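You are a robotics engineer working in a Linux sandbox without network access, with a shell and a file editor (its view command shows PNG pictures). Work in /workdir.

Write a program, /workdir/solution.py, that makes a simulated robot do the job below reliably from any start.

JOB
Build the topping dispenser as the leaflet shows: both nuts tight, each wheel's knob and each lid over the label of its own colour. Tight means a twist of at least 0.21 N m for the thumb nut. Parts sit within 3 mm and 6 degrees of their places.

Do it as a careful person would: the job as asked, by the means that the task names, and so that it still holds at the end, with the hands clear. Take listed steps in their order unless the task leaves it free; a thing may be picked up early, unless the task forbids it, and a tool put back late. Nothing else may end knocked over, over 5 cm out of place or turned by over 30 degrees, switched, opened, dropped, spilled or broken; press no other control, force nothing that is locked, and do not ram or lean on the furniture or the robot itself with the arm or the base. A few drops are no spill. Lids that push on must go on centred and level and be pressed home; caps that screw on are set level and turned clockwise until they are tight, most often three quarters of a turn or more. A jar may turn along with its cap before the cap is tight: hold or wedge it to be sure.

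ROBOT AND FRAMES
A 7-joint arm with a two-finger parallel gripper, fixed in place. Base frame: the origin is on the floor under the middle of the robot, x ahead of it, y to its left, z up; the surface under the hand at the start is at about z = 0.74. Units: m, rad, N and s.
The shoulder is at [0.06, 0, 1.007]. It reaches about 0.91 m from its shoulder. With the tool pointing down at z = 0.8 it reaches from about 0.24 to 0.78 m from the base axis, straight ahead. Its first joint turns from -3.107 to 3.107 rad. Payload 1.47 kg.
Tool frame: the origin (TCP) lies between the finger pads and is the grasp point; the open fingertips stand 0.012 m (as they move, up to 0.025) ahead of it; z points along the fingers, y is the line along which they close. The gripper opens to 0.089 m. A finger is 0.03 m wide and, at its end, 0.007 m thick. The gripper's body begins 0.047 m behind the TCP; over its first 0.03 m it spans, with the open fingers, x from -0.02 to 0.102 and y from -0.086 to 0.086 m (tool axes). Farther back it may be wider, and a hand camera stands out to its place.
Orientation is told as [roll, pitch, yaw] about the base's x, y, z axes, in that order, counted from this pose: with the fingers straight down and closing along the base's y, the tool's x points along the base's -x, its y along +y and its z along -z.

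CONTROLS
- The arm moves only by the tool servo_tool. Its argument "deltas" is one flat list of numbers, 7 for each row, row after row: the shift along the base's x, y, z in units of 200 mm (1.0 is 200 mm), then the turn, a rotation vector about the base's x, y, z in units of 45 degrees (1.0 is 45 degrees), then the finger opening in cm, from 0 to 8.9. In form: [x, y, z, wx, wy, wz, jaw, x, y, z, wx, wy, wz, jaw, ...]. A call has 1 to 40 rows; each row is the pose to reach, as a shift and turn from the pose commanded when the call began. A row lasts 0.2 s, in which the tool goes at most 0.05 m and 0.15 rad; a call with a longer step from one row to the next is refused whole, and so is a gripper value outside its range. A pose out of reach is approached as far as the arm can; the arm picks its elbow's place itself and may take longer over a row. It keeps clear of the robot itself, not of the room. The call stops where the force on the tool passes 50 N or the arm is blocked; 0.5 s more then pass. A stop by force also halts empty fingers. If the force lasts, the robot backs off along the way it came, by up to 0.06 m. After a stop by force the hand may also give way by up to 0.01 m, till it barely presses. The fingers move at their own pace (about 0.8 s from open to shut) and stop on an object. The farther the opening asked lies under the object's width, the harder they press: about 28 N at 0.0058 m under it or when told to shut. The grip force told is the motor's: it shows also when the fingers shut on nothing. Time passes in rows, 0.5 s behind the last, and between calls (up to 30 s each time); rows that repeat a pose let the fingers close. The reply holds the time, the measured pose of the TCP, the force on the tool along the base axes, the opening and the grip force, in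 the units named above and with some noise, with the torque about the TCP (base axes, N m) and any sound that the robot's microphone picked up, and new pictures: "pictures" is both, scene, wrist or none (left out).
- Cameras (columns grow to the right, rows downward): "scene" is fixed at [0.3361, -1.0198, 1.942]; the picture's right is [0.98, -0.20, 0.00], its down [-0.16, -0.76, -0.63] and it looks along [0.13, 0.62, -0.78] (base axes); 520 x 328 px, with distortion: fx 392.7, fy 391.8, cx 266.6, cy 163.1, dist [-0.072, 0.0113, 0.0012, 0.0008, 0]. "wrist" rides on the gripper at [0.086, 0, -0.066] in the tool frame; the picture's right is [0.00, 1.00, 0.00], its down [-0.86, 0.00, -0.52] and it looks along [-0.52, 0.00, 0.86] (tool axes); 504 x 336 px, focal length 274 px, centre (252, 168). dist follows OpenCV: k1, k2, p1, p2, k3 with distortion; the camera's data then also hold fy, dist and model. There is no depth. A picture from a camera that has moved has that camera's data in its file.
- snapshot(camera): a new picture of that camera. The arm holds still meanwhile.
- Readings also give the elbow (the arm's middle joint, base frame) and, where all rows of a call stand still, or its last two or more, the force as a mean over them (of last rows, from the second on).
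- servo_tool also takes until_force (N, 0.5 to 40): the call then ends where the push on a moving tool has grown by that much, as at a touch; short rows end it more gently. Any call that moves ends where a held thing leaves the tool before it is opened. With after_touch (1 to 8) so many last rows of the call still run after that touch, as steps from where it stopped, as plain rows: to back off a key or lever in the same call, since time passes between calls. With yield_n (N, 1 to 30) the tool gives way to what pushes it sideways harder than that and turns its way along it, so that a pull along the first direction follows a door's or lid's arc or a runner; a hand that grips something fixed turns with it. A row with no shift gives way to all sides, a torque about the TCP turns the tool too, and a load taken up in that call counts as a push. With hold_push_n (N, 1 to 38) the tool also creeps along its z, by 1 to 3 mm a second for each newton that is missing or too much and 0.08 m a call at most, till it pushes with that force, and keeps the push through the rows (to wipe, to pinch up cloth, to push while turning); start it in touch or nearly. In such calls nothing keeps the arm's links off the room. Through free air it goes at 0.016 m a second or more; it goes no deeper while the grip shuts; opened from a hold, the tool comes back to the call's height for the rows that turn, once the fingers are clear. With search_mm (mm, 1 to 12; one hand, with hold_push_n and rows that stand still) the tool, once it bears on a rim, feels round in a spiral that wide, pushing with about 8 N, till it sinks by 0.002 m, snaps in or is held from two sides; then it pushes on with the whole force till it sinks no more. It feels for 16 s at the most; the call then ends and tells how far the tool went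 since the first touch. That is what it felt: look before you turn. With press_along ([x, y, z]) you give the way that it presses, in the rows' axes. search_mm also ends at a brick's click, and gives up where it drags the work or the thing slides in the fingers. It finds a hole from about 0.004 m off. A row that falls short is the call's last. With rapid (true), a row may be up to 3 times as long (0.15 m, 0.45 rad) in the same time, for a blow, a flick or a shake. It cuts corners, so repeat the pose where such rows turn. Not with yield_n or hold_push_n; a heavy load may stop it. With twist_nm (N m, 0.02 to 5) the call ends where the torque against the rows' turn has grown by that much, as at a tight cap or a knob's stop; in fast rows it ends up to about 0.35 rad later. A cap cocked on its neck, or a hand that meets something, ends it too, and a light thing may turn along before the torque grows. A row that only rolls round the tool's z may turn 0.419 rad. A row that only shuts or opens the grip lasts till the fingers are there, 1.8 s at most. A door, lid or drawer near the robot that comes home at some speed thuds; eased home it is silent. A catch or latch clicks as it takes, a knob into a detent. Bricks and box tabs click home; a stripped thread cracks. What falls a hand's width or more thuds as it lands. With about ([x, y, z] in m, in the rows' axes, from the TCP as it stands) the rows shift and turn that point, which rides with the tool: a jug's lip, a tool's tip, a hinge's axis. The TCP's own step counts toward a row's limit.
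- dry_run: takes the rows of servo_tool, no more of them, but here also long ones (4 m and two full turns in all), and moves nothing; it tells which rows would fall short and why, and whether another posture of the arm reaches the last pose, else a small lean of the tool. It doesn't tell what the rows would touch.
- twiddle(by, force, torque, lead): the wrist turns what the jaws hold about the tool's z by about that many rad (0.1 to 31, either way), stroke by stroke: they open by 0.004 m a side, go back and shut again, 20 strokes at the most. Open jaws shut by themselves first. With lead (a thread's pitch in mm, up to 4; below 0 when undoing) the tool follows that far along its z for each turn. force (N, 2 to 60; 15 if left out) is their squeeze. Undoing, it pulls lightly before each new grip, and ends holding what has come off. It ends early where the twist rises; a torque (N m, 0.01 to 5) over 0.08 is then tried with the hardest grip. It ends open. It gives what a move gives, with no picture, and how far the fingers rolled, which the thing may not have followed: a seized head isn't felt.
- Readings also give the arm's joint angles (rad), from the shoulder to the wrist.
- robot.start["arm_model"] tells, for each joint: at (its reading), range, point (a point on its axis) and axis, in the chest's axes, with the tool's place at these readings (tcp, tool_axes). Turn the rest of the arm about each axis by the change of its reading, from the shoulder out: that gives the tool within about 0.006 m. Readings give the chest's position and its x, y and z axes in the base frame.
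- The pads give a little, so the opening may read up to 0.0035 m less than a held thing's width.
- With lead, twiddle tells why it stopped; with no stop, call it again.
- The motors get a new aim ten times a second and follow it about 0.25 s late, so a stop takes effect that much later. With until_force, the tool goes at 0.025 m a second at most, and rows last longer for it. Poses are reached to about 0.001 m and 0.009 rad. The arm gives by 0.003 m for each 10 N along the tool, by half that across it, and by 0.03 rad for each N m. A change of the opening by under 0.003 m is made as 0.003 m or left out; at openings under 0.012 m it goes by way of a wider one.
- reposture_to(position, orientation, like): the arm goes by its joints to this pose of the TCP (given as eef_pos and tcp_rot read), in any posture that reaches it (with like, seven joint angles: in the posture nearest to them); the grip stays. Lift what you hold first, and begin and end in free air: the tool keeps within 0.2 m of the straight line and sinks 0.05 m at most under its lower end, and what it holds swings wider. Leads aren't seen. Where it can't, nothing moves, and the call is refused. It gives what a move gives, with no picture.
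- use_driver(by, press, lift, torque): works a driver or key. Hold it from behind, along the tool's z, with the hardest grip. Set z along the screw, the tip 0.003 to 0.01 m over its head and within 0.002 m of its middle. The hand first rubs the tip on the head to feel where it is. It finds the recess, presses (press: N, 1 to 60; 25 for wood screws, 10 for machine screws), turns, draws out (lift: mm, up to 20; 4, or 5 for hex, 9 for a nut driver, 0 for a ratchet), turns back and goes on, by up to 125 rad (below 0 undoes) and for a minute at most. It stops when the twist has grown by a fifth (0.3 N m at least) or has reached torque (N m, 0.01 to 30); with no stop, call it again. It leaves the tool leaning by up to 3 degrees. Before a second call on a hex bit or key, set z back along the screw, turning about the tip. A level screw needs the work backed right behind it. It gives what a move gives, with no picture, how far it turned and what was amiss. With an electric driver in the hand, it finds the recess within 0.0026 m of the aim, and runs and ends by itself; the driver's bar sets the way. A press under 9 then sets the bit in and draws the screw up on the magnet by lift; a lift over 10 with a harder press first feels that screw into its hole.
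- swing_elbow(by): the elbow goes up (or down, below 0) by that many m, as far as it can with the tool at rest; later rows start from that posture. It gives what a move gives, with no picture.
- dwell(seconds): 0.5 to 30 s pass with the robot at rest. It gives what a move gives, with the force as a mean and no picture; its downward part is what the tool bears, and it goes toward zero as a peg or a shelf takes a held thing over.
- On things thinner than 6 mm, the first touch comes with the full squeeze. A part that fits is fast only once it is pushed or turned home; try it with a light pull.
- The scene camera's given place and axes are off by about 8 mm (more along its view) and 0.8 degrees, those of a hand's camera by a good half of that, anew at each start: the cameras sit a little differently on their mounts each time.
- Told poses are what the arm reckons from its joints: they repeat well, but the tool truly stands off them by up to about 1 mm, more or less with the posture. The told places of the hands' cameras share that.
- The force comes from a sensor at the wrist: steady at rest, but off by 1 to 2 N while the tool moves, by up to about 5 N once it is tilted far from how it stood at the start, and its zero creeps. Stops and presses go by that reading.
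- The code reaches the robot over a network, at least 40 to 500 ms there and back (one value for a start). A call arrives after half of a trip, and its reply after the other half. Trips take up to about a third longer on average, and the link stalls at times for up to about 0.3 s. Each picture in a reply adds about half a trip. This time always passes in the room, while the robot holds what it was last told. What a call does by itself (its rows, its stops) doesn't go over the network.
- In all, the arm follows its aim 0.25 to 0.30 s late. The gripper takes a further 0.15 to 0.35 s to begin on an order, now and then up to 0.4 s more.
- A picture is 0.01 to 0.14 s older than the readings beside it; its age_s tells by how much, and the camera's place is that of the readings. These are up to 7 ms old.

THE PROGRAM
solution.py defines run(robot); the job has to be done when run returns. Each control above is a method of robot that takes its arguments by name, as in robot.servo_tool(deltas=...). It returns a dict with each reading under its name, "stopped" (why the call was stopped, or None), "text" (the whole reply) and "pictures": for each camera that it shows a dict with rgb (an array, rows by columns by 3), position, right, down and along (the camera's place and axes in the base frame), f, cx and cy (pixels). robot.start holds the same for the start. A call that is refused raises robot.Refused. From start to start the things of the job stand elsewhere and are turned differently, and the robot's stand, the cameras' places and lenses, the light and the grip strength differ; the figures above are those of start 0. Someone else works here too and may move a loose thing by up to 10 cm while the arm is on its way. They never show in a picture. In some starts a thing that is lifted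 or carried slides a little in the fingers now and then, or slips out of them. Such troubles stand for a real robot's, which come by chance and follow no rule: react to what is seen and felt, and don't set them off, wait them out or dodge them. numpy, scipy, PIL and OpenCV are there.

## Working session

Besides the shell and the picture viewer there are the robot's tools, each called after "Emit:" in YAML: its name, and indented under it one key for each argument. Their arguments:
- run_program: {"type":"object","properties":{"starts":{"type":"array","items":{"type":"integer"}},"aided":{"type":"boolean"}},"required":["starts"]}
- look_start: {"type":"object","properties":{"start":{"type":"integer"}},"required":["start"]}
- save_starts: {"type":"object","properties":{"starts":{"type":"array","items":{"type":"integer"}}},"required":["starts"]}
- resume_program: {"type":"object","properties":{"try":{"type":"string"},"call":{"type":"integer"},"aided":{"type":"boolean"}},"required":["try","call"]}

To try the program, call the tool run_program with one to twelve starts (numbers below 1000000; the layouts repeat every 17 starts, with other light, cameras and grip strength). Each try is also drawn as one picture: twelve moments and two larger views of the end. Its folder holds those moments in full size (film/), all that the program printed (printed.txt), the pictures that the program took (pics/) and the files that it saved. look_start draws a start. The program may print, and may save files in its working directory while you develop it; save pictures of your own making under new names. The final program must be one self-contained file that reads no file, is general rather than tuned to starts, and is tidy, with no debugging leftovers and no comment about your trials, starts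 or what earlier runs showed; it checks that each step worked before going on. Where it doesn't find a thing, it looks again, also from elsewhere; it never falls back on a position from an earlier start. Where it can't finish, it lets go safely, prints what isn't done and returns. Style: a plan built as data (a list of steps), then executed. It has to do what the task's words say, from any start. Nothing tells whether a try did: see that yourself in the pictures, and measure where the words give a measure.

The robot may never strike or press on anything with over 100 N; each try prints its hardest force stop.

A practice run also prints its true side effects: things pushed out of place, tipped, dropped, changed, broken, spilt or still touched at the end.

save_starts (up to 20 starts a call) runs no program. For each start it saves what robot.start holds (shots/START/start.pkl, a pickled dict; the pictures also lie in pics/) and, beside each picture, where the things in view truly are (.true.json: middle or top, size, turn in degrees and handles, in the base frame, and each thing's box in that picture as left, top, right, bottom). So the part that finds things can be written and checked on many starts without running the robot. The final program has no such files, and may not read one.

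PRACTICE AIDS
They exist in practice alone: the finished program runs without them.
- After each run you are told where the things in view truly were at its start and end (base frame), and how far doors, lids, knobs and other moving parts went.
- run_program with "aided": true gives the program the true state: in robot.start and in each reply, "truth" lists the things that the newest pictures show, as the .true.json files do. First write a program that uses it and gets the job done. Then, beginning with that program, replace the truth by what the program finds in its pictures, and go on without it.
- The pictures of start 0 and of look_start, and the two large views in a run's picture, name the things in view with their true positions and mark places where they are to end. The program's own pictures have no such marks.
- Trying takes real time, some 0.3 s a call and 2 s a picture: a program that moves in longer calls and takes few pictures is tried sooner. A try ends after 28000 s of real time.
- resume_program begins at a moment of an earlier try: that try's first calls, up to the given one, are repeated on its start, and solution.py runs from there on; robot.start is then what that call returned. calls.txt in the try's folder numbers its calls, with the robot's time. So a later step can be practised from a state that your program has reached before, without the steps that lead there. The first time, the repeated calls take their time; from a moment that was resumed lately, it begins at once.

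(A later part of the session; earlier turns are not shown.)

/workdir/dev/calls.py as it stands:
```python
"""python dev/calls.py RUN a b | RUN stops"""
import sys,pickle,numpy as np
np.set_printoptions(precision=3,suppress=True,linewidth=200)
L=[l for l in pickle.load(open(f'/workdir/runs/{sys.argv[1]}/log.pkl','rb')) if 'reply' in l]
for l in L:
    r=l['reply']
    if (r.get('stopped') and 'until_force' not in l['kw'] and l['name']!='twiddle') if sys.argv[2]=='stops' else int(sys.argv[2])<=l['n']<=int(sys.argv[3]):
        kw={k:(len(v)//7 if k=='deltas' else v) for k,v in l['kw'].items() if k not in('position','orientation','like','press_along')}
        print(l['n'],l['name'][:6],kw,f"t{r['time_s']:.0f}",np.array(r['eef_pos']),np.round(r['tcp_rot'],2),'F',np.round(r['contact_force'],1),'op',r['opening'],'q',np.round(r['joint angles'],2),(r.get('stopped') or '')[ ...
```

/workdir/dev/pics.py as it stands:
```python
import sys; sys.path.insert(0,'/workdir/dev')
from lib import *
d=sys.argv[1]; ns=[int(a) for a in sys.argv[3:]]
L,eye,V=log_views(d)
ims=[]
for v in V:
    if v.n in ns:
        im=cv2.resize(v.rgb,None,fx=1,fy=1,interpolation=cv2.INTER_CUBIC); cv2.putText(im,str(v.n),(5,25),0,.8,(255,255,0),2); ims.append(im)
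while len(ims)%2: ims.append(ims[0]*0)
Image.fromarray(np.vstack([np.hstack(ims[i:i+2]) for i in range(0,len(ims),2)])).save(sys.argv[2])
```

```bash
cd /workdir && cat src/70_job.py src/80_plan.py
```

```text
# ---------------------------------------------------------------- the job

NUT_TORQUE, NUT_PITCH = 0.3, 1.25
ON_THE_TABLE = (0, 8 * MM, 16 * MM)
SWEEPS = (0.58, 0.42)
MOST_SLIDE = (0.02, 15 * DEG)


class Job:
    def __init__(self, robot, seats):
        self.arm, self.scene = Arm(robot), Scene()
        self.planner = Planner(self.arm, self.scene, seats)
        self.held, self.grasp, self.in_hand, self.origin = None, None, None, None
        self.focus, self.seat = None, None

    # ---- moving and looking

    @property
    def load(self):
        """The points of the held part in the tool's frame."""
        return carry(self.in_hand, self.held.kind.shape.filling)

    def go(self, goal):
        """Moves the hand to the goal. It feels its way where a part that sags in the fingers could meet the dispenser."""
        def clear(pose):
            sagged = (Thing(self.held.kind, shifted(pose @ self.in_hand, -by * UP)) for by in (0.02, 0.04, 0.06))
            return all(thing.gap(self.scene.built()) > 8 * MM for thing in sagged)

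        cramped = self.planner.elbow_room(backed_off(goal[None], -HOVER), self.scene.things)[0] < ELBOW_ROOM
        if not self.held and (cramped or self.arm.wound_up()):
            self.straighten_up(goal)
        route = self.planner.carrying_route(goal, self.held, self.load) if self.held else self.planner.route(goal)
        free = list(itertools.takewhile(clear, route)) if self.held else route
        self.arm.move(free)
        self.arm.move(route[len(free):], until_force=5)

    def back_off(self, by=HOVER):
        self.arm.move_to(backed_off(self.arm.aim, by))

    def straighten_up(self, toward=None):
        """Raises the hand above everything and brings the arm into its usual posture, ready for the pose that is to follow."""
        bearing, radius, _, spin, *_ = self.arm.polar(self.arm.pose) if toward is None else self.arm.ends(toward, toward)[1]
        height = self.scene.table + 0.37
        above = shifted(self.arm.aim, (height - self.arm.pose[2, 3]) * UP)
        if self.arm.follow(self.arm.line(self.arm.aim, above, 0.04)) and self.arm.pose[2, 3] < height - 0.08:
            self.arm.call("swing_elbow", by=0.3)
            self.arm.move_to(above)
        radius, spin = np.clip(radius, 0.4, 0.55), np.clip(spin, -140 * DEG, 140 * DEG)
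        for part in (1, 0.6, 0):
            with suppress(Trouble):
                return self.arm.unwind(self.arm.pose_at(part * bearing, radius, height, spin))

    def overlook(self, bearing, way, radius):
        """A picture from high up, looking round the shoulder one way or the other."""
        pose = self.arm.pose_at(bearing, radius, self.scene.table + 0.31, way * 90 * DEG, 0, -4 * DEG)
        self.go(pose @ frame(rotation=turn(12 * DEG * LEFT)))
        if self.arm.jaw < Arm.OPEN:
            self.arm.set_jaw(Arm.OPEN)
        return self.arm.look()

    def look_at(self, point, distance, angles):
        """Pictures with the point in their middle. Each has the hand's spin, and a nod toward looking straight down."""
        views = []
        for spin, nod in angles[::self.ways()[0]]:
            rotation = self.arm.pose_at(heading(point - self.arm.shoulder), 0, 0, spin * DEG)[:3, :3] @ turn(nod * DEG * LEFT)
            pose = frame(point - rotation @ carry(self.arm.eye.mount, distance * unit(UP - 0.15 * LEFT)), rotation)
            self.go(self.planner.lifted(pose))
            views.append(self.arm.look())
        return views

    def ways(self):
        """The two ways in which the camera can be turned, the nearer one first."""
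        return (1, -1) if self.arm.reply["joint angles"][6] > 0 else (-1, 1)

    def sweep(self, radius):
        middle = heading(self.scene.stand.middle - self.arm.shoulder)
        return [self.overlook(middle + way * angle * DEG, way, radius + 0.03 * way)
                for way in self.ways() for angle in range(-66, 50, 22)]

    def look_round(self, point):
        bearing, radius = self.arm.polar(frame(point, FINGERS_DOWN))[:2]
        radius = np.clip(radius, 0.38, 0.59)
        return [self.overlook(bearing + way * back / radius, way, radius + out)
                for way in self.ways() for back, out in ((-0.26, 0), (-0.16, 0.06), (-0.08, -0.06), (0.03, 0))]

    def glance(self, hover, kind):
        """A second picture from beside the pose; it takes in the near end of a long part."""
        inward = np.sign(hover[:3, 1] @ (self.arm.shoulder - hover[:3, 3]))
        self.go(self.planner.lifted(hover @ frame((max(kind.shape.filling[:, 0].max() - 0.07, 0), 0.05 * inward, -0.03))))
        return self.arm.look()

    # ---- finding things

    def find_stand(self):
        for way, angle in itertools.product(self.ways(), (-15, -40, 10, -65, 35, -90, 60)):
            self.scene.things = []
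            view = self.overlook(way * angle * DEG, way, 0.5)
            for stand in self.scene.sightings(self.scene.chart_of([view], view.pose[:3, 3], 0.8), STAND)[:1]:
                stand.mounted, self.scene.stand, self.scene.things = True, stand, [stand]
                angles = (150, 20), (80, 0), (10, 20), (-40, -10), (-90, 25), (-150, 0)
                views = self.look_at(stand.middle, 0.27, angles)
                if self.scene.calibrate(views, stand.pose, 4) > 0.7 and self.scene.calibrate(views, self.felt(stand), 0) > 0.7:
                    return
        raise Trouble("the stand is not to be seen")

    def felt(self, stand):
        """The stand's pose at the height that a light touch on its pocket's floor tells."""
        self.arm.jaw = 0.02
        floor = carry(stand.pose, (0, MIDLINE * MM, BASE_HEIGHT * MM + fingertip(self.arm.jaw)))
        tool = self.arm.pose_at(*self.arm.polar(frame(floor, FINGERS_DOWN))[:3], 0)
        self.go(backed_off(tool, 0.02))
        higher = self.arm.feel_to(backed_off(tool, -8 * MM), 3, backed_off(tool, 9 * MM), 0.7 * MM) - 8 * MM
        touched = self.arm.reply["stopped"] and abs(higher) < 5 * MM
        self.back_off()
        return shifted(stand.pose, higher * UP) if touched else stand.pose

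    def find_parts(self):
        views = []
        for radius in SWEEPS:
            views += self.sweep(radius)
            self.scene.take_stock(views)
            if not self.scene.missing():
                return
        self.comb(views)

    def search(self, point):
        """Looks again, first round the point and then everywhere, till all parts are accounted for."""
        views = self.look_round(point)
        self.scene.review(views)
        self.hunt(views, point, 0.2, ON_THE_TABLE)
        along = np.clip(carry(inverse(self.scene.stand.pose), point)[0], -0.12, 0.12)
        self.hunt_on_dispenser(views, along)
        for radius in SWEEPS:
            if self.scene.missing():
                views += self.sweep(radius)
                self.scene.review(views)
                self.comb(views)

    def comb(self, views):
        """Searches all of the table and the dispenser for the parts that are missing."""
        middle = heading(self.scene.stand.middle - self.arm.shoulder)
        for angle, radius in itertools.product((0, 28, -28, 56, -56), (0.36, 0.72)):
            self.hunt(views, self.arm.pose_at(middle + angle * DEG, radius, 0, 0)[:3, 3], 0.19, ON_THE_TABLE)
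        for along in (-0.12, 0, 0.12):
            self.hunt_on_dispenser(views, along)

    def hunt_on_dispenser(self, views, along):
        top = max(thing.points[:, 2].max() for thing in self.scene.built()) - self.scene.table
        self.hunt(views, carry(self.scene.stand.pose, (along, 0, 0)), 0.07, np.arange(24 * MM, top + 8 * MM, 8 * MM))

    def hunt(self, views, centre, reach, rises):
        for kind in self.scene.missing():
            seated = [Thing(kind, self.seat.releases(self.scene.stand)[0])] if self.seat and self.seat.kind is kind else []
            for _ in self.scene.lacking(kind):
                if not self.examine(seated + self.scene.rummage(kind, views, centre, reach, rises), views):
                    break

    def examine(self, guesses, views):
        """Looks closely at the likeliest guesses. Returns whether one of them is a missing part."""
        rated = [thing for merit, thing in self.scene.weigh(guesses, views) if merit > FAIR_FIT]
        for _ in range(2):
            if not rated:
                break
            kind, middle, height = rated[0].kind, rated[0].middle, rated[0].points[:, 2].min() - self.scene.table
            here = [thing for thing in rated if length(thing.middle - middle) < 0.04]
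            rated = [thing for thing in rated if thing not in here]
            close = self.look_at(middle, 0.28 if kind.long else 0.2, ((150, 10), (60, 0), (-20, 20), (-110, 0)))
            rises = np.add(ON_THE_TABLE, max(height - 8 * MM, 0))
            here = here[:8] + self.scene.rummage(kind, close, middle, 0.03, rises)
            for merit, thing in self.scene.weigh(here, views + close)[:1]:
                self.scene.settle(thing, views + close)
                if merit > GOOD_FIT - 0.05 and thing.station in self.scene.lacking(kind):
                    self.scene.things.append(thing)
                    return True
        return False

    # ---- taking and moving parts

    def surround(self, thing, tool, opening):
        """Brings the open fingers to this pose in the thing's frame, after a last look at the thing."""
        kind, self.focus = thing.kind, thing.middle
        self.arm.jaw, hover = opening, backed_off(thing.pose @ tool)
        views = [self.glance(hover, kind)] if kind in (TRAY, GRATE) else []
        self.go(hover)
        doubt = spread(2, 1, 1, 2) if kind is BRIDGE else spread(2, 0, 0, 3 * (kind is not NUT or tilt(thing.pose) > 30 * DEG))
        pose, share = self.scene.fit(thing, views + [self.arm.look()], doubt, reaches=(5, 3, 2, 2))
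        if share < FAIR_FIT - 0.2 * self.planner.whim:
            raise self.lose(thing, "is not where it was")
        thing.pose, tool = pose, pose @ tool
        short = self.arm.feel_to(tool, 6, backed_off(tool, HOVER - 5 * MM))
        if short > (2.5 if self.arm.reply["stopped"] else 5) * MM:
            raise self.lose(thing, "could not be reached: the hand met something")

    def lose(self, thing, reason):
        """Forgets where the thing is, so that it will be looked for."""
        self.scene.things, self.focus = self.scene.without(thing), thing.middle
        return Trouble(f"the {thing.kind.name} {reason}")

    def pick(self, thing, grasp):
        self.surround(thing, grasp.tool, grasp.width + PLAY)
        self.arm.set_jaw(grasp.width - 10 * MM)
        if abs(self.arm.opening - grasp.width + MM) > 3.5 * MM:
            raise self.lose(thing, "was not between the fingers")
        self.held, self.grasp, self.in_hand, self.origin = thing, grasp, inverse(grasp.tool), thing.pose
        if thing.gap(self.scene.built()) > 3 * MM:
            self.back_off(LIFT)
        elif self.arm.feel_to(backed_off(self.arm.aim, LIFT), 12) > 5 * MM:
            self.let_go()
            raise self.lose(thing, "is stuck")

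    def let_go(self):
        self.held.pose, self.held = self.arm.pose @ self.in_hand, None
        self.arm.set_jaw(self.grasp.width + PLAY)

    def check_grip(self, view):
        """Measures how far the part has slid down or swivelled between the pads. Returns whether it was seen there."""
        thing, camera, tip = self.held, inverse(view.pose) @ view.tool, fingertip(self.grasp.width)
        if not self.arm.squeezing:
            raise Trouble(f"the {thing.kind.name} slipped out of the fingers")
        pivot = (tip + max(self.load[:, 2].min(), tip - 25 * MM)) / 2 * UP
        lengthwise = 0.02 if thing.kind in (TRAY, GRATE) and self.grasp.upright else 2

        def fit(down, swivel, reaches=(8, 6, 4, 3, 2, 2)):
            return fit_edges([(view, thing.kind.shape, ())], lambda x: [camera @ nudged(self.in_hand, x, pivot)],
                             np.r_[lengthwise * MM, MM, 3 * MM, DEG, max(abs(swivel) - 20, 4) * DEG, DEG], reaches,
                             np.r_[-down * MM * view.tool[2, :3], 0, swivel * DEG, 0])

        step, share = fit(0, 0, (4, 3, 3, 2, 2))
        swivels = range(-72, 73, 8) if thing.kind is WHEEL else range(-24, 25, 8) if share < 0.6 else (0,)
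        farther = max(itertools.starmap(fit, itertools.product((0, 4, 8), swivels)), key=lambda result: result[1])
        if farther[1] > share + 0.06:
            step, share = farther
        if share >= POOR_FIT:
            self.in_hand = nudged(self.in_hand, step, pivot)
        thing.pose = view.tool @ self.in_hand
        return share >= POOR_FIT

    def put_down(self, places):
        """Carries the held part to one of the places and lets it go. If it may end askew, it has to be looked for afterwards."""
        place = self.planner.handiest(places, inverse(self.in_hand), self.scene.without(self.held))
        thing, planned = self.held, place @ inverse(self.in_hand)
        self.go(backed_off(planned, LIFT))
        seen = self.check_grip(self.arm.look())
        self.focus, tool = carry(place, thing.kind.shape.middle), shifted(place @ inverse(self.in_hand), -1.5 * MM * UP)
        if not near(tool, planned, *MOST_SLIDE):
            raise Trouble(f"the {thing.kind.name} has slid too far in the fingers")
        if self.arm.feel_to(tool, 3, backed_off(tool, LIFT - 5 * MM)) > 12 * MM and seen:
            self.scene.bare &= ~self.scene.covered([Thing(thing.kind, place)], 0.02)
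            raise Trouble(f"something is in the way where the {thing.kind.name} was to be put down")
        self.let_go()
        if seen and tilt(place) < DEG:
            thing.pose = flat(*thing.pose[:2, 3], place[2, 3], heading(thing.pose[:, 0]))
        else:
            self.scene.things.remove(thing)
        self.back_off()

    def drag(self, shift):
        """Draws a part over the table under the fingertips. It has to be looked for afterwards."""
        thing, way = shift.thing, difference(shift.thing.pose, shift.places[0])[0]
        self.surround(thing, inverse(thing.pose) @ shift.tool, NARROW)
        self.scene.things.remove(thing)
        self.focus = thing.middle + way
        self.arm.feel_to(shifted(self.arm.aim, -0.03 * UP), 2.5, step=2 * MM)
        self.arm.press(5, self.arm.line(self.arm.aim, shifted(self.arm.aim, way), 5 * MM))
        self.back_off()

    def rearrange(self, shift):
        if shift.grasp:
            self.pick(shift.thing, shift.grasp)
            self.put_down(shift.places)
        else:
            self.drag(shift)
        if self.scene.missing():
            self.search(self.focus)

    def fetch(self, seat):
        """Takes a part for the seat in hand, in a grasp that it can be mounted with."""
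        for _ in range(7):
            choices, onward = [thing for thing in self.scene.loose() if seat.takes(thing)], self.planner.seating_costs(seat)
            if not choices:
                raise Trouble(f"no {seat.kind.name} for this place is to be seen")
            thing = min(choices, key=lambda each: (each.gap(self.scene.built()) > 3 * MM, not self.planner.gets_cut_off(each),
                                                   self.planner.best_grasp(each, onward)[0], self.planner.best_grasp(each)[0]))
            cost, grasp = self.planner.best_grasp(thing, onward)
            if np.isfinite(cost):
                return self.pick(thing, grasp)
            self.rearrange(self.planner.remedy(thing))
        raise Trouble(f"there is no way to take the {seat.kind.name}")

    def bring_forward(self):
        """Parks those parts elsewhere that the growing dispenser would cut off from the hand."""
        for _ in range(6):
            thing = next(filter(self.planner.gets_cut_off, self.scene.loose()), None)
            if thing:
                self.rearrange(self.planner.remedy(thing))

    # ---- mounting

    def insert(self, seat):
        """Brings the held part over its seat, aims anew and lowers it. Returns how far above its place it stopped."""
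        kind, others = seat.kind, self.scene.without(self.held)
        tools = seat.releases(self.scene.stand) @ inverse(self.in_hand)
        turning = np.abs(self.arm.links(tools).spin - self.arm.reply["joint angles"][6])
        which = np.argmin(self.planner.strain(tools, self.grasp.width, others) + 0.02 * turning)
        self.go(shifted(tools[which], (kind.entry + 25) * MM * UP))
        self.focus, view = tools[which, :3, 3], self.arm.look()
        seen = self.check_grip(view)
        self.scene.follow_dispenser([view])
        tool = seat.releases(self.scene.stand)[which] @ inverse(self.in_hand)
        room = self.planner.room(tool[None], self.grasp.width + PLAY, others)[0]
        if not (seen and near(tool, tools[which], *MOST_SLIDE) and room > -MM):
            raise Trouble(f"the {kind.name} has slid too far in the fingers")
        self.arm.move_to(shifted(tool, (kind.entry + 6) * MM * UP), until_force=6)
        high = self.arm.feel_to(shifted(tool, -4 * MM * UP), 4) - 4 * MM
        if kind.push and high > 1.8 * MM:
            self.arm.press(kind.push, search_mm=3.0)
        if kind in (HOPPER, LID):
            self.arm.press(kind.push)
            if 1.5 * MM < self.arm.pose[2, 3] - tool[2, 3] < (kind.entry - 2) * MM:
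                self.arm.press(35)
        return self.arm.pose[2, 3] - tool[2, 3]

    def set_in(self, seat):
        """Fetches a part, puts it in the seat and opens the fingers."""
        self.seat = seat
        self.fetch(seat)
        thing = self.held
        for _ in range(3):
            if self.insert(seat) < 0.5 * seat.kind.entry * MM:
                self.let_go()
                return thing
            self.back_off(0.035)
        raise Trouble(f"the {seat.kind.name} does not go in")

    def confirm(self, seat, thing):
        """Draws the hand back and measures whether the part sits in its place. A wheel is free to roll there."""
        self.back_off()
        thing.pose[2, 3] = seat.pose(self.scene.stand)[2, 3]
        views = [self.arm.look(), self.glance(self.arm.aim, thing.kind)]
        self.scene.follow_dispenser(views)
        tries = [nudged(frame(), np.r_[0, 0, rise * MM, 0, roll * DEG, 0], thing.kind.shape.middle)
                 for rise in (0, 4) for roll in (range(-24, 25, 12) if thing.kind is WHEEL else (0,))]
        thing.pose, share = self.scene.fit(thing, views, spread(2, 3, 2, 2), tries, (5, 4, 3, 2, 2))
        if share < POOR_FIT or not seat.holds(thing, self.scene.stand):
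            raise self.lose(thing, "does not sit in its place")
        thing.mounted, self.scene.filled[seat], self.seat = True, thing, None

    def mount(self, seat):
        self.confirm(seat, self.set_in(seat))

    def screw_on(self, seat):
        """Sets a nut on its stud, runs it down and tightens it. One that is on the stud already is first eased off."""
        foot = seat.pose(self.scene.stand)[:3, 3]
        nut = next((nut for nut in self.scene.loose(NUT) if length(nut.pose[:3, 3] - foot - 4 * MM * UP) < 7 * MM), None)
        if nut:
            grasp = self.planner.best_grasp(nut, self.planner.seating_costs(seat, self.scene.without(nut)))[1]
            self.surround(nut, grasp.tool, grasp.width + PLAY)
            self.twiddle(-3.0, 2 * NUT_TORQUE)
        else:
            nut = self.set_in(seat)
        height = np.clip(nut.pose[2, 3] - foot[2], 0, NUT.drop * MM)
        for _ in range(5):
            tool = flat(*foot[:2], foot[2] + height) @ NUT.grasps[0].tool
            self.arm.move_to(frame(tool[:3, 3], turn(heading(-self.arm.aim[:, 0]) * UP) @ FINGERS_DOWN))
            stopped = self.twiddle(20.0, NUT_TORQUE)
            if "torque" in stopped:
                return self.confirm(seat, nut)
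            if "nothing" in stopped:
                break
            height = max(height - self.arm.reply["fingers rolled"] / (2 * np.pi) * NUT_PITCH * MM, 0)
        raise self.lose(nut, "does not get tight")

    def twiddle(self, angle, torque):
        stopped = self.arm.call("twiddle", by=angle, force=15.0, torque=torque, lead=float(np.copysign(NUT_PITCH, angle)))
        return stopped or ""

    def inspect(self):
        """Measures once more that every part which can be seen sits in its place."""
        views = self.look_round(self.scene.stand.middle)
        self.scene.follow_dispenser(views)
        for seat, thing in self.scene.filled.items():
            pose, share = self.scene.fit(thing, views, spread(1, 1, 1, 1))
            if share > GOOD_FIT and not seat.holds(Thing(thing.kind, pose), self.scene.stand) or self.scene.gone(thing, views):
                print(f"Not sure that {seat} is still in its place.")

    # ---- when something goes wrong

    def empty_hand(self):
        if self.held:
            self.held.pose = self.arm.pose @ self.in_hand
        if self.held and self.arm.squeezing:
            self.back_off(0.03)
            self.check_grip(self.arm.look())
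            self.put_down(self.planner.refuge(self.held, inverse(self.in_hand), self.grasp.width, self.origin))
            return
        if self.held:
            self.lose(self.held, "fell")
            self.held = None
        elif self.arm.squeezing:
            self.arm.set_jaw(self.arm.opening + PLAY)
        if self.arm.pose[2, 3] < self.scene.table + 0.3:
            self.back_off()

    def recover(self):
        """Empties the hand and finds out anew where things are."""
        self.empty_hand()
        self.straighten_up()
        if self.focus is not None:
            self.search(self.focus)

    def withdraw(self):
        """Leaves the hand empty, open and well clear of everything."""
        self.empty_hand()
        self.straighten_up()
        self.arm.jaw = Arm.OPEN
        bearing, _, z, spin, *_ = self.arm.polar(self.arm.aim)
        self.go(self.arm.pose_at(bearing, 0.35, z, spin))


# ---------------------------------------------------------------- the plan, in the leaflet's order

BASE_SEATS = [Seat(TRAY, 0, BASE_HEIGHT), Seat(GRATE, 0, 17.5)]
UPPER_SEATS = [
    Seat(BRIDGE, 0, 100),
    *(Seat(NUT, x, 108) for x in POSTS),
    *(Seat(CHUTE, x, 86) for x in STATIONS),
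    *(Seat(WHEEL, x, 114.6, y=MIDLINE - 9) for x in STATIONS),
    *(Seat(HOPPER, x, 138) for x in STATIONS),
    *(Seat(LID, x, 229) for x in STATIONS),
]


def mounting(seats):
    return [(f"mount {seat}", Job.screw_on if seat.kind is NUT else Job.mount, seat) for seat in seats]


PLAN = [
    ("raise the arm", Job.straighten_up),
    ("find the stand and read its labels", Job.find_stand),
    ("find the parts", Job.find_parts),
    *mounting(BASE_SEATS),
    ("bring forward the parts behind the stand", Job.bring_forward),
    *mounting(UPPER_SEATS),
    ("inspect the dispenser", Job.inspect),
]
ATTEMPTS = 6


def carry_out(job, title, action, *arguments):
    """Does one step, recovering and trying again where it goes wrong. Returns whether it got done."""
    for attempt in range(ATTEMPTS):
        job.planner.whim = min(0.15 * attempt, 0.5)
        try:
            if attempt and action is not Job.withdraw:
                job.recover()
            action(job, *arguments)
            return True
        except Trouble as trouble:
            print(f"{title}: {trouble}")
        except Exception as error:
            print(f"{title}: unforeseen {error!r}")
    return False


def run(robot):
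    job = Job(robot, BASE_SEATS + UPPER_SEATS)
    left = list(itertools.dropwhile(lambda step: carry_out(job, *step), PLAN))
    carry_out(job, "withdraw the hand", Job.withdraw)
    print(f"Not done: {'; '.join(title for title, *_ in left)}." if left else "The dispenser is built.")
```

```bash
cd /workdir && cat src/50_scene.py src/60_planner.py
```

```text
# ---------------------------------------------------------------- what is where

GOOD_FIT, FAIR_FIT, POOR_FIT = 0.5, 0.38, 0.27
PLAY, NARROW = 9 * MM, 16 * MM
HOVER, LIFT = 0.07, 0.045
REST_OVERHANG = 0.035


@dataclass(eq=False)
class Thing:
    """station: where along the stand the label of its colour is, if it has a colour."""
    kind: Kind
    pose: np.ndarray
    station: int = None
    mounted: bool = False

    @property
    def middle(self):
        return carry(self.pose, self.kind.shape.middle)

    @property
    def points(self):
        return carry(self.pose, self.kind.shape.filling)

    def distance(self, points):
        """How far the points are from the thing; below zero inside it."""
        boxes = np.array(self.kind.shape.boxes)
        beyond = np.abs(carry(inverse(self.pose), points)[..., None, :] - boxes[:, 0]) - boxes[:, 1]
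        return (np.linalg.norm(np.maximum(beyond, 0), axis=-1) + np.minimum(beyond.max(-1), 0)).min(-1)

    def gap(self, others):
        return min((other.distance(self.points).min() for other in others), default=1.0)

    def doubles(self, other):
        """Whether the two look alike and lie so close that they must be one and the same."""
        offset = np.abs(carry(inverse(other.pose), self.middle) - other.kind.shape.middle)
        if all(thing.kind.long and not thing.mounted for thing in (self, other)):
            return (offset < (0.15, 0.04, 0.012)).all() and abs(self.pose[:, 0] @ other.pose[:, 0]) > 0.95
        return other.kind is self.kind and length(offset) < 0.02


def outlines(things):
    return [(thing.kind.shape, thing.pose) for thing in things]


def backed_off(tool, by=HOVER):
    """The pose, or each of the poses, drawn back and up without a move toward either finger."""
    way, side, backed = UP - tool[..., :3, 2], tool[..., :3, 1], np.array(tool)
    backed[..., :3, 3] += by * unit(way - side * side[..., 2:])
    return backed


class Scene:
    """The things on the table, found and followed in pictures."""

    def __init__(self):
        self.things, self.filled, self.table, self.stand = [], {}, 0.74, None
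        self.grey, self.wood, self.labels = None, None, {}
        self.chart, self.area, self.bare = None, None, None

    def loose(self, kind=None):
        return [thing for thing in self.things if thing.kind in PARTS and kind in (None, thing.kind) and not thing.mounted]

    def built(self):
        return [thing for thing in self.things if thing.mounted]

    def without(self, *things):
        return [thing for thing in self.things if thing not in things]

    def in_front_of(self, thing, ignore=()):
        """The outlines of whatever is near enough to hide some of the thing."""
        return outlines(other for other in self.without(thing, *ignore) if thing.gap([other]) < 0.1)

    @staticmethod
    def best_views(thing, views, count=5):
        """The views that show the thing most fully, steeply and closely."""
        sights = np.array([view.pose[:3, 3] - thing.middle for view in views])
        worth = np.sqrt([view.sees(thing.points).mean() for view in views]) * sights[:, 2] / (sights ** 2).sum(1)
        return [views[i] for i in np.argsort(-worth)[:count] if worth[i] > 0.3 * worth.max()]

    def fit(self, thing, views, doubt, tries=(frame(),), reaches=(4, 3, 2, 2), ignore=(), count=5):
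        """The best pose for the thing near where it is held to be, and how well that fits (0..1)."""
        views, others = self.best_views(thing, views, count), self.in_front_of(thing, ignore)
        return max((refine(thing.kind.shape, thing.pose @ start, views, others, doubt, reaches) for start in tries),
                   key=lambda result: result[1])

    def sightings(self, chart, kind, ignore=(), least=GOOD_FIT):
        """Things of this kind that the chart shows, apart from the known ones, the surest first."""
        tries = [frame()]
        if kind is GRATE:
            tries = [flat(x=x * MM) for x in (0, -5.5, 5.5, -11, 11)]
        elif kind in (CHUTE, HOPPER, LID):
            tries.append(flat(yaw=90 * DEG))
        doubt = spread(4, 5, 6, 4) if kind is BRIDGE else spread(3, 0, 0, 5)
        rated, known = [], self.without(*ignore)
        for lying in kind.laid:
            for score, pose in chart.matches(kind.shape, lying, kind.symmetry, kind.count + 6):
                thing = Thing(kind, pose)
                if thing.gap(known) > -4 * MM and not any(map(thing.doubles, known)):
                    thing.pose, share = self.fit(thing, chart.views, doubt, tries, (5, 4, 3, 2, 2), ignore)
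                    share -= 0 if kind is STAND else self.off_colour(thing, chart.views)
                    rated.append((score + share, share, thing))
        found = []
        for _, share, thing in sorted(rated, key=lambda entry: -entry[0]):
            if share > least and thing.gap(found) > -4 * MM:
                thing.station = self.station_of(thing, chart.views)
                found.append(thing)
        return found

    def rummage(self, kind, views, centre, reach, rises):
        """Guesses at a stray part near the centre, lying any way at one of these heights over the table."""
        reach += np.linalg.norm(kind.shape.filling - kind.shape.middle, axis=1).max()
        chart = Chart(views, centre - reach, centre + reach, self.table, self.things)
        matches = [match for attitude in kind.fallen for match in chart.matches(kind.shape, kind.lying(attitude), 1, 3, rises)]
        guesses = []
        for _, pose in sorted(matches, key=lambda match: -match[0])[:300]:
            thing = Thing(kind, pose)
            rivals = sum(length(thing.middle - guess.middle) < 0.04 for guess in guesses)
            if len(guesses) < 50 and rivals < 30 and self.overlap(thing) < 10 * MM:
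                guesses.append(thing)
        return guesses

    def weigh(self, guesses, views):
        """Fits the guesses to the views. Returns pairs of merit and thing, the best first."""
        rated = []
        for guess in guesses:
            pose, share = self.fit(guess, views, spread(4, 5, 12, 8), reaches=(7, 5, 4, 3, 2, 2), count=7)
            thing = Thing(guess.kind, pose)
            if self.overlap(thing) < 7 * MM:
                rated.append((share - self.oddness(thing) - self.off_colour(thing, views), thing))
        return sorted(rated, key=lambda pair: -pair[0])

    def oddness(self, thing):
        """How much speaks against a pose: the thing sinks into something or rests on nothing."""
        sunk = max(self.overlap(thing) - 2 * MM, 0) * (thing.kind is not WHEEL)
        return 40 * sunk + 0.04 * (min(thing.points[:, 2].min() - self.table, thing.gap(self.things)) > 3 * MM)

    def settle(self, thing, views):
        """Sets a thing that all but stands on the table exactly so, and reads its colour."""
        lean = abs(np.arcsin(thing.pose[2, 1])) if thing.kind is WHEEL else tilt(thing.pose)
        level = flat(*thing.middle[:2], self.table, heading(thing.pose[:, 1]) - 90 * DEG) @ thing.kind.lying(np.eye(3))
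        standing = Thing(thing.kind, level)
        if lean < (1.5 if thing.kind.long else 6) * DEG and abs(standing.middle[2] - thing.middle[2]) < 2.5 * MM:
            thing.pose = self.fit(standing, views, spread(2, 0, 0, 3))[0]
        thing.station = self.station_of(thing, views)

    def overlap(self, thing):
        """How deep the thing would lie in the table, the stand or another thing; hollow things take in others."""
        def depth(inner, outer):
            hollow = outer.kind in (NUT, CHUTE, WHEEL, HOPPER) or outer.kind is TRAY and outer.mounted
            return 1.0 if inner.doubles(outer) else -inner.gap([outer]) - hollow * (4 if inner.kind is BRIDGE else 20) * MM

        x, y, z = carry(inverse(self.stand.pose), thing.points).T
        ground = BASE_HEIGHT * MM * ((np.abs(x) < 0.16) & (np.abs(y) < 0.05))
        return max((ground - z).max(), *(max(depth(thing, other), depth(other, thing)) for other in self.things))

    def tint(self, thing, patch, views):
        """Which way and how far a patch's colour leaves grey; glare weakens it but does not turn it."""
        points = carry(thing.pose, thing.kind.shape.tones[patch])
        colours = np.vstack([self.grey, *(view.colours(points) + 1 for view in self.best_views(thing, views, 8))]) / self.grey
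        return (colours / colours.mean(1, keepdims=True) - 1).mean(0)

    def station_of(self, thing, views):
        if "colour" not in thing.kind.shape.tones:
            return None
        tint = self.tint(thing, "colour", views)
        return max(STATIONS, key=lambda x: tint @ unit(self.labels[x]))

    def off_colour(self, thing, views):
        """How much the colours speak against the thing: tinted where it should be grey, pale, or light at its dark end."""
        tones = thing.kind.shape.tones
        if "grey" in tones:
            return np.clip(2 * (length(self.tint(thing, "grey", views)) - (0.11 if thing.kind is NUT else 0.18)), 0, 0.3)
        if "colour" in tones:
            label = self.labels[self.station_of(thing, views)]
            return np.clip(0.5 - self.tint(thing, "colour", views) @ label / (label @ label), 0, 0.3)
        if "dark" in tones:
            dark, clear = (np.vstack([view.colours(carry(thing.pose, tones[patch])) for view in views])
                           for patch in ("dark", "clear"))
            return 0.2 * (dark.sum() * len(clear) > 0.85 * clear.sum() * len(dark))
        return 0.0

    def calibrate(self, views, rough, upward):
        """Finds the stand's pose and the camera's true place together, and reads the labels. Returns how well that fits.

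        The rough pose may be back to front, and off in height by about so many mm.
        """
        def fit(start):
            def place(x):
                return [inverse(view.told @ frame(x[6:9], turn(x[9:]))) @ nudged(start, x[:6], start[:3, 3]) for view in views]

            x, share = fit_edges([(view, STAND.shape, ()) for view in views], place,
                                 np.r_[spread(10, upward, 0, 3), spread(6, 6, 0.6, 0.6)], (14, 10, 7, 5, 3, 2, 2, 1.5))
            return share, nudged(start, x[:6], start[:3, 3]), frame(x[6:9], turn(x[9:]))

        best, self.stand.pose, views[0].eye.error = max(fit(rough), fit(rough @ flat(yaw=np.pi)), key=lambda result: result[0])
        self.table = self.stand.pose[2, 3]
        around = [(x * MM, y * MM, 0) for x in range(-200, 201, 20) for y in (-80, 85, 110, 135)]
        self.grey, self.wood = (np.median(np.vstack([view.colours(carry(self.stand.pose, points)) for view in views]), 0)
                                for points in (STAND.shape.tones["grey"], around))
        self.labels = {x: self.tint(self.stand, x, views) for x in STATIONS}
        return best

    def chart_of(self, views, centre, reach):
        """A chart of as much of the square round the centre as the views look down on."""
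        below = np.array([view.on_level(view.centre[None], self.table)[0] for view in views])
        return Chart(views, np.maximum(centre - reach, below.min(0) - 0.36), np.minimum(centre + reach, below.max(0) + 0.36),
                     self.table)

    def find_leaflet(self, views):
        """Looks behind the stand for a leaning sheet with a white border."""
        def whiteness(patch):
            points = LEAFLET.shape.tones[patch] @ poses[:, :3, :3].transpose(0, 2, 1) + poses[:, None, :3, 3]
            white, shown = sum(np.array([view.sample(view.open_sight * (view.rgb[..., 2] > least), points).sum(1)
                                         for least in (min(1.6 * self.wood[2], 220), -1)]) for view in views)
            return white / (shown + 10)

        grid = itertools.product(np.arange(-0.3, 0.3, 0.02), np.arange(0.1, 0.45, 0.01), np.arange(-30, 31, 3) * DEG)
        poses = self.stand.pose @ np.array([flat(x, y, 0, yaw) for x, y, yaw in grid]) @ LEAFLET.laid[0]
        pose, share = max((refine(LEAFLET.shape, poses[i], views, (), spread(15, 2, 1, 2), (12, 8, 4, 2))
                           for i in np.argsort(whiteness("beside") - whiteness("paper"))[:6]), key=lambda result: result[1])
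        if share > FAIR_FIT:
            self.things.append(Thing(LEAFLET, pose))

    def take_stock(self, views):
        """Lists all the things that the views show round the stand, and notes where the table is bare."""
        self.chart = self.chart_of(views, self.stand.middle, 0.8)
        self.things = [self.stand]
        self.find_leaflet(views)
        for kind in PARTS:
            for thing in self.sightings(self.chart, kind):
                if thing.station in self.lacking(kind):
                    self.things.append(thing)
        self.chart.layers.clear()
        points = np.vstack([thing.points for thing in self.things if thing.kind is not LEAFLET])
        self.area = self.chart.hull(points)
        self.bare = self.chart.bare(self.wood) | self.covered(self.loose(), 6 * MM)
        self.bare &= self.area & ~self.covered(self.loose(BRIDGE), REST_OVERHANG)

    def covered(self, things, margin=0.0):
        cells = np.zeros(self.chart.size[::-1], bool)
        for thing in things:
            cells |= self.chart.hull(thing.points)
        return ndimage.distance_transform_edt(~cells) * Chart.CELL <= margin

    def hazards(self, things):
        """A map of how bad it would be for a part to fall there."""
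        hazards = np.where(self.bare, 1.0, 2.0) + 0.3 * ndimage.distance_transform_edt(~self.area)
        behind = carry(self.stand.pose, list(itertools.product((-0.17, 0.17), (0, 0.25), (0,))))
        hazards[self.chart.hull(behind)] += 3
        for thing in things:
            harm = 1 + 40 * np.ptp(thing.points[:, 2]) if thing in self.loose() else 4 if thing is self.stand else 10
            hazards = np.maximum(hazards, harm * self.covered([thing], 0.015))
        return hazards

    def lacking(self, kind):
        """The stations of the parts of this kind that are not accounted for; None for each one without a colour."""
        known = [thing.station for thing in self.things if thing.kind is kind]
        return [x for x in STATIONS if x not in known] if "colour" in kind.shape.tones else [None] * (kind.count - len(known))

    def missing(self):
        return [kind for kind in PARTS if self.lacking(kind)]

    def gone(self, thing, views):
        """Whether the views show the thing's place well, and the thing is not there."""
        others = self.in_front_of(thing)
        shown = sum(view.sees(thing.points, others).mean() * view.steepness(thing.middle) for view in views)
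        return shown > 1.2 and self.fit(thing, views, spread(1, 1, 1, 1))[1] < FAIR_FIT

    def move_dispenser(self, change):
        for thing in self.built():
            thing.pose = change @ thing.pose

    def follow_dispenser(self, views):
        """Corrects the place of the stand and of all that is mounted on it. Returns how well they fit the views."""
        pairs, pivot = list(itertools.product(views, self.built())), views[0].tool[:3, 3]
< truncated lines 277-428 >
...grasp(self, thing, onward=0.0):
        """The cost of the best grasp for the thing where it lies, and that grasp."""
        costs = self.costs(thing.kind, thing.pose, self.scene.without(thing), onward)
        return costs.min(), thing.kind.grasps[costs.argmin()]

    # ---- getting at parts that cannot be taken as they lie

    def gets_cut_off(self, thing):
        """Whether the dispenser will keep the hand from the thing when its turn comes."""
        things = self.scene.without(*self.scene.loose()) + self.before(self.seats_for(thing)[-1])
        return not np.isfinite(self.costs(thing.kind, thing.pose, things)).any()

    def parking_places(self, thing, lying, others, lean):
        """Poses for the thing, lying so on bare table; first the roomiest, and the handiest for a hand that leans so far."""
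        chart = self.scene.chart
        edge = ndimage.distance_transform_edt(self.scene.bare) * Chart.CELL
        free = np.minimum(6 * edge, ndimage.distance_transform_edt(~self.scene.covered(others)) * Chart.CELL)
        spots = chart.places(8 * np.argwhere(free[::8, ::8] > 0.025)[:, ::-1])
        poses = np.tile([flat(z=self.scene.table, yaw=2 * np.pi * part) for part in steps(18)], (len(spots), 1, 1))
        poses[:, :2, 3] = np.repeat(spots, 18, 0)
        outline = np.unique(carry(lying, thing.kind.shape.filling)[:, :2].round(3), axis=0)
        cells = chart.cells(outline @ poses[:, :2, :2].transpose(0, 2, 1) + poses[:, None, :2, 3])
        gap = free[cells[..., 1], cells[..., 0]].min(1)
        radius, way = (np.linalg.norm(poses[:, :2, 3] - point[:2], axis=1) for point in (self.arm.shoulder, thing.middle))
        handy = np.interp(lean, (20 * DEG, 50 * DEG), (0.57, 0.68))
        order = np.argsort(3 * np.abs(radius - handy) + 0.8 * way - 15 * np.minimum(gap, 0.06))
        return poses[order[gap[order] > 10 * MM]] @ lying

    def stages(self, thing):
        """The ways to let the thing go that bring it nearer to standing upright, and last the way that it lies."""
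        kind = thing.kind
        stages = [(np.eye(3), 0), *(stage for stage in kind.stages if tilt(stage[0]) < tilt(thing.pose) - 25 * DEG)]
        if tilt(thing.pose) > 50 * DEG:
            stages.append((thing.pose[:3, :3], MM))
        return list(itertools.starmap(kind.lying, stages))

    def parking(self, thing, others, avoid):
        """A grasp and a place from where the thing can be taken to its seat, or else be stood up."""
        kind, seats = thing.kind, self.seats_for(thing)
        picks, future = self.costs(kind, thing.pose, others), self.before(seats[-1])
        stages = [(lying, self.leans(kind, lying)) for lying in self.stages(thing) if np.isfinite(picks).any()]
        for lying, leans in stages:
            further = [other_leans for other, other_leans in stages if tilt(other) < tilt(lying) - 25 * DEG]
            later = np.min(further, 0) if tilt(lying) > 62 * DEG else 0.0 if tilt(lying) else self.seating_costs(seats[0])
            firsts = cheapest(picks + leans, 10)
            later = later + np.array([grasp.cost for grasp in kind.grasps])
            seconds = cheapest(later + leans, 12)
            places = self.parking_places(thing, lying, [*others, *avoid], leans[firsts[0]]) if firsts and seconds else ()
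            for batch in (places[i:i + 200] for i in range(0, len(places), 200)):
                costs = picks[firsts, None] + self.strains(kind, firsts, batch, others)
                fine = np.isfinite(costs).any(0)
                costs[:, fine] += (later[seconds, None] + self.strains(kind, seconds, batch[fine], [*others, *future])).min(0)
                if np.isfinite(costs).any():
                    which = costs.min(1).argmin()
                    grasp = kind.grasps[firsts[which]]
                    return Shift(thing, batch[cheapest(costs[which], 60)], thing.pose @ grasp.tool, grasp)
        return None

    def strains(self, kind, indices, places, things):
        return np.array([self.strain(places @ kind.grasps[i].tool, kind.grasps[i].width, things) for i in indices])

    def refuge(self, thing, tool, width, origin):
        """Places to put down a thing that is held with the tool at this pose in its frame; at worst where it came from."""
        others = self.scene.without(thing)
        for stage in [(np.eye(3), 0), *thing.kind.stages, (thing.pose[:3, :3], 0)]:
            lying = thing.kind.lying(*stage)
            places = self.parking_places(thing, lying, others, np.pi - tilt(lying @ tool))[:1500]
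            costs = self.strain(places @ tool, width, others) + np.arange(len(places)) / 1000
            if np.isfinite(costs).any():
                return places[cheapest(costs, 60)]
        return [origin]

    def handiest(self, places, tool, things):
        """The first of the places for the held part at which the forearm stays clear, given how the elbow will drift."""
        def room(place):
            way = self.arm.arc(self.arm.aim, place @ tool)
            wrists, elbows = self.arm.joints.forearms(np.array(self.arm.reply["joint angles"]), way)
            return self.forearm_room(wrists[-4:], elbows[-4:], things).min()

        for place in places:
            if room(place) > 0.03:
                return place
        return max(places, key=room)

    def slides(self, thing, others, avoid):
        """Shifts over the table that bring the thing to where it can be gripped, the shortest first."""
        def can_be_gripped(part):
            return np.isfinite(self.costs(part.kind, part.pose, others, useful)).any()

        inward, jam = heading(self.arm.shoulder - thing.middle), min(thing.gap(others), 6 * MM) - 2 * MM
        along, useful = heading(thing.pose[:, 0]), np.min([self.leans(thing.kind, lying) for lying in self.stages(thing)], 0)
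        if not avoid and can_be_gripped(thing):
            return
        for distance, angle in itertools.product((0.06, 0.1, 0.15, 0.2, 0.27), sorted(range(-165, 181, 15), key=abs)):
            way = distance * turn((along + 15 * DEG * np.round((inward - along) / (15 * DEG)) + angle * DEG) * UP)[:, 0]
            path = [Thing(thing.kind, shifted(thing.pose, part * way)) for part in steps(distance / 0.015)]
            column, row = self.scene.chart.cells(path[-1].middle)
            if (self.scene.area[row, column] and all(each.gap(others) > jam for each in path) and path[-1].gap(avoid) > 0
                    and all(map(can_be_gripped, path[-2:]))):
                yield way

    def dragging(self, thing, others, avoid):
        """A drag with the fingertips on top of the thing that brings it to where it can be gripped."""
        tools, offsets = self.on_top_of(thing)
        costs = self.strain(tools, NARROW - PLAY, [thing, *others]) + 100 * offsets + 20 * tools[:, 2, 3]
        chosen = cheapest(costs, 120)
        for way in self.slides(thing, others, avoid) if chosen else ():
            total = costs[chosen] + sum(self.strain(frame(part * way) @ tools[chosen], NARROW - PLAY, others) / 4
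                                        for part in steps(4))
            if np.isfinite(total).any():
                return Shift(thing, [shifted(thing.pose, way)], tools[chosen][total.argmin()])
        return None

    def on_top_of(self, thing):
        """Poses with the fingertips just above the thing, and how far they are from its middle."""
        inward, around = heading(self.arm.shoulder - thing.middle), thing.points - thing.middle
        ways = [turn((inward + angle * DEG) * UP)[:, 0] for angle in range(0, 360, 90)]
        spots = np.array([spot + height * UP for spot in (np.zeros(3), *(0.6 * (around @ way).max() * way for way in ways))
                          for height in np.arange(0, 0.08, 0.004)])
        tools, fingers = [], hand_spheres(NARROW)[hand_spheres(NARROW)[:, 2] > 0]
        for lean, aside in itertools.product((0, 20, 30, 40, 50, 60, -20), range(-90, 91, 15)):
            rotation = turn((inward + aside * DEG) * UP) @ turn(lean * DEG * LEFT) @ FINGERS_DOWN
            tips = np.r_[fingertip(NARROW) * rotation[:2, 2], (fingers[:, :3] @ rotation[2] - fingers[:, 3]).min()]
            tools += [frame(thing.middle + spot - tips, rotation) for spot in spots]
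        tools, offsets = np.array(tools), np.resize(np.linalg.norm(spots[:, :2], axis=1), len(tools))
        close = self.room(frame(-0.016 * UP) @ tools, NARROW, [thing]) < -MM
        return tools[close], offsets[close]

    def remedy(self, thing):
        """A shift of the thing, or of one in its way, that helps toward taking it to its seat."""
        def shift_of(part, away=(), avoid=()):
            others = self.scene.without(part, *away)
            return self.parking(part, others, avoid) or self.dragging(part, others, avoid)

        around = sorted((other for other in self.scene.loose() if other is not thing), key=lambda other: other.gap([thing]))
        for count in range(min(len(around), 6) + 1):
            shift = shift_of(thing, around[:count])
            if shift and count:
                needed = Thing(HAND, shift.tool), Thing(thing.kind, shift.places[0])
                shift = next(filter(None, (shift_of(other, (), needed) for other in around[count - 1::-1])), None)
                if not shift:
                    break
            if shift:
                return shift
        raise Trouble(f"there is no way to take the {thing.kind.name}")

    # ---- routes

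    def gaps(self, poses, things, load=()):
        return self.room(np.array(poses), max(self.arm.opening, self.arm.jaw), things, load)

    def lifted(self, pose):
        """The pose, raised till there is ample room round the hand and the wrist is clear of the robot."""
        poses = self.arm.drawn_in([shifted(pose, rise * UP) for rise in np.arange(0, 0.3, 0.015)])
        poses = poses[self.arm.links(poses).stretch > 0.22]
        return poses[np.argmax(np.minimum(self.gaps(poses, self.scene.things), 0.025))]

    def route(self, goal):
        """For the empty hand: up, across above all loose things and whatever else is on the way, and down."""
        start, things = self.arm.aim, self.scene.things
        if near(start, goal, 0.12, 5 * DEG) and self.gaps(self.arm.line(start, goal, 0.01), things).min() > 0.012:
            return self.arm.line(start, goal, 0.04)
        for height in max(start[2, 3], goal[2, 3], self.scene.table + 0.145) + np.arange(0, 0.32, 0.02):
            up, over = (shifted(pose, (height - pose[2, 3]) * UP) for pose in (start, goal))
            across = self.arm.arc(up, over)
            if self.gaps(across, things).min() > 0.022:
                break
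        return self.with_ends([up, *across], goal)

    def with_ends(self, across, goal):
        """Adds the way straight up to the first pose and straight down from the last, with a halt at the corners."""
        rise, fall = self.arm.line(self.arm.aim, across[0], 0.04), self.arm.line(across[-1], goal, 0.04)
        return ((rise + rise[-1:] if across[0][2, 3] > self.arm.aim[2, 3] + 3 * MM else []) + across[1:]
                + (across[-1:] + fall if across[-1][2, 3] > goal[2, 3] + MM else []))

    def carrying_route(self, goal, thing, load):
        """With a part in hand: low and over bare table for as long as can be, so that a fall does the least harm."""
        start, things, chart = self.arm.aim, self.scene.without(thing), self.scene.chart
        hazards = self.scene.hazards(things)
        margin = np.clip(self.gaps([goal], things, load)[0] - 4 * MM, 0.01, 0.02)

        def risk(poses):
            points = load @ poses[:, :3, :3].transpose(0, 2, 1) + poses[:, None, :3, 3]
            cells = chart.cells(points)
            harm = hazards[cells[..., 1], cells[..., 0]].mean(1) * (points[..., 2].min(1) - self.scene.table + 0.02)
            return np.linalg.norm(np.diff(poses[:, :3, 3], axis=0), axis=1) @ (harm[1:] + harm[:-1])

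        ways = [self.ground_way(corners, goal, load) for corners in self.detours(start[:2, 3], goal[:2, 3])]
        ways = [self.over_things(way, goal, things, load, margin) for way in [ways[0], *sorted(ways[1:], key=risk)[:4]]]
        return self.with_ends(list(min(ways, key=lambda way: risk(np.array([start, *way, goal])))), goal)

    def detours(self, start, goal):
        """The corners of ways over the table: the straight one, and others that come to the goal from all sides."""
        shoulder = self.arm.shoulder[:2]
        ways = [[start, start + 0.9 * (goal - start), goal]]
        for angle, far, aside in itertools.product(range(0, 360, 45), (0.11, 0.15), (-0.12, -0.06, 0, 0.06, 0.12)):
            gate = goal + far * (self.scene.stand.pose[:3, :3] @ turn(angle * DEG * UP))[:2, 0]
            corners = [(start + gate) / 2 + aside * unit(gate - start)[::-1] * (1, -1), gate]
            if all(0.28 < length(corner - shoulder) < 0.72 for corner in corners):
                ways.append([start, *corners, goal])
        return ways

    def ground_way(self, corners, goal, load):
        """Poses along the corners with the load just above the table. The hand has done its turning by the last corner."""
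        a, b = self.arm.ends(self.arm.aim, goal)
        lengths = np.linalg.norm(np.diff(corners, axis=0), axis=1) + MM
        turned = np.minimum(np.r_[0, np.cumsum(lengths)] / lengths[:-1].sum(), 1)
        stops = [np.r_[heading(out), length(out), (a + part * (b - a))[2:]]
                 for out, part in zip(corners - self.arm.shoulder[:2], turned)]
        stops[-2][3] = np.clip(b[3] + stops[-2][0] - b[0], -3, 3)
        figures = stops[:1]
        for (one, other), distance in zip(itertools.pairwise(stops), lengths):
            bearing, _, _, spin, *lean = other - one
            count = max(distance / 0.03, length((bearing - spin, *lean)) / 0.135)
            figures += [one + part * (other - one) for part in steps(count)]
        poses = np.array([self.arm.pose_at(*each) for each in figures])
        poses[:, 2, 3] = self.scene.table + 0.035 - (poses[:, 2, :3] @ load.T).min(1)
        return poses

    def over_things(self, poses, goal, things, load, margin):
        """Raises the poses to a way that climbs no sooner and no higher than the things beneath it ask for."""
        rises = np.arange(0, 0.33, 0.015)
        trials = self.arm.drawn_in(np.vstack([frame(rise * UP) @ poses for rise in rises]))
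        tight = self.gaps(trials, things, load).reshape(len(rises), -1) < margin
        heights = poses[:, 2, 3] + (tight * (rises[:, None] + rises[1])).max(0)
        heights[0], heights[-1] = self.arm.aim[2, 3], goal[2, 3]
        along = np.r_[0, np.cumsum(np.linalg.norm(np.diff(poses[:, :2, 3], axis=0), axis=1))]
        heights = (heights - 2 * np.maximum(np.abs(along - along[:, None]) - 0.032, 0)).max(1)
        poses = poses.copy()
        poses[:, 2, 3] = np.minimum(np.maximum.accumulate(heights), np.maximum.accumulate(heights[::-1])[::-1])
        return self.arm.drawn_in(poses)
```

```bash
cd /workdir && python dev/calls.py 023_start313 260 268; python dev/pics.py 023_start313 v/a313.png 263 264 265 297 298 299 331 332 365 366; ls runs/023_start313 runs/023_start313/pics | head -30
```

```text
260 servo_ {'deltas': 1, 'pictures': 'wrist'} t980 [ 0.412 -0.102  0.878] [ 0.   -0.    1.79] F [0.9 0.  1.3] op 0.0887 q [-0.47 -0.22  0.18  2.54  0.06  0.81  1.03] 
261 servo_ {'deltas': 17} t985 [ 0.444 -0.105  0.874] [0.   0.18 0.22] F [ 1.  -0.2  1.1] op 0.0887 q [-0.54  0.01  0.31  2.29 -0.09  1.    2.75] 
262 servo_ {'deltas': 1, 'pictures': 'wrist'} t986 [ 0.444 -0.105  0.874] [0.   0.18 0.22] F [ 1.  -0.2  1.4] op 0.0887 q [-0.54  0.01  0.31  2.29 -0.09  1.    2.74] 
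263 servo_ {'deltas': 20} t998 [ 0.398 -0.077  0.84 ] [0.   0.   2.02] F [ 1.  -0.2  1.5] op 0.0353 q [-0.36 -0.2   0.14  2.66  0.04  0.68  0.88] 
264 servo_ {'deltas': 1, 'pictures': 'wrist'} t1000 [ 0.398 -0.077  0.84 ] [0.   0.   2.02] F [ 1.1 -0.1  1.3] op 0.0353 q [-0.36 -0.2   0.14  2.66  0.04  0.68  0.88] 
265 servo_ {'deltas': 15, 'until_force': 6} t1004 [ 0.398 -0.076  0.777] [-0.    0.    2.02] F [ 0.9 -0.5  2.1] op 0.0353 q [-0.36  0.    0.14  2.7   0.    0.44  0.9 ] stopped in row 15: the force on the tool changed by as much as was asked; the commanded pose now lies on the r
266 servo_ {'deltas': 3} t1005 [ 0.396 -0.076  0.848] [-0.    0.    2.02] F [ 1.  -0.4  1.4] op 0.0353 q [-0.35 -0.22  0.13  2.66  0.04  0.7   0.87] 
267 servo_ {'deltas': 7} t1008 [ 0.397 -0.076  1.11 ] [-0.    0.    2.02] F [ 0.9 -0.2  1.2] op 0.0353 q [-0.34 -0.44  0.09  2.05  0.04  1.52  0.86] 
268 repost {} t1009 [ 0.45  -0.089  1.111] [0.   0.   2.02] F [ 1.  -0.2  1.9] op 0.0353 q [-0.28 -0.25  0.05  1.89  0.01  1.5   0.89] 
runs/023_start313:
calls.txt
film
film.png
log.pkl
note.txt
pics
printed.txt
solution.py

runs/023_start313/pics:
000_scene.json
000_scene.png
000_wrist.json
000_wrist.png
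005_wrist.json
005_wrist.png
007_wrist.json
007_wrist.png
010_wrist.json
010_wrist.png
013_wrist.json
013_wrist.png
015_wrist.json
015_wrist.png
018_wrist.json
018_wrist.png
021_wrist.json
021_wrist.png
030_wrist.json
```

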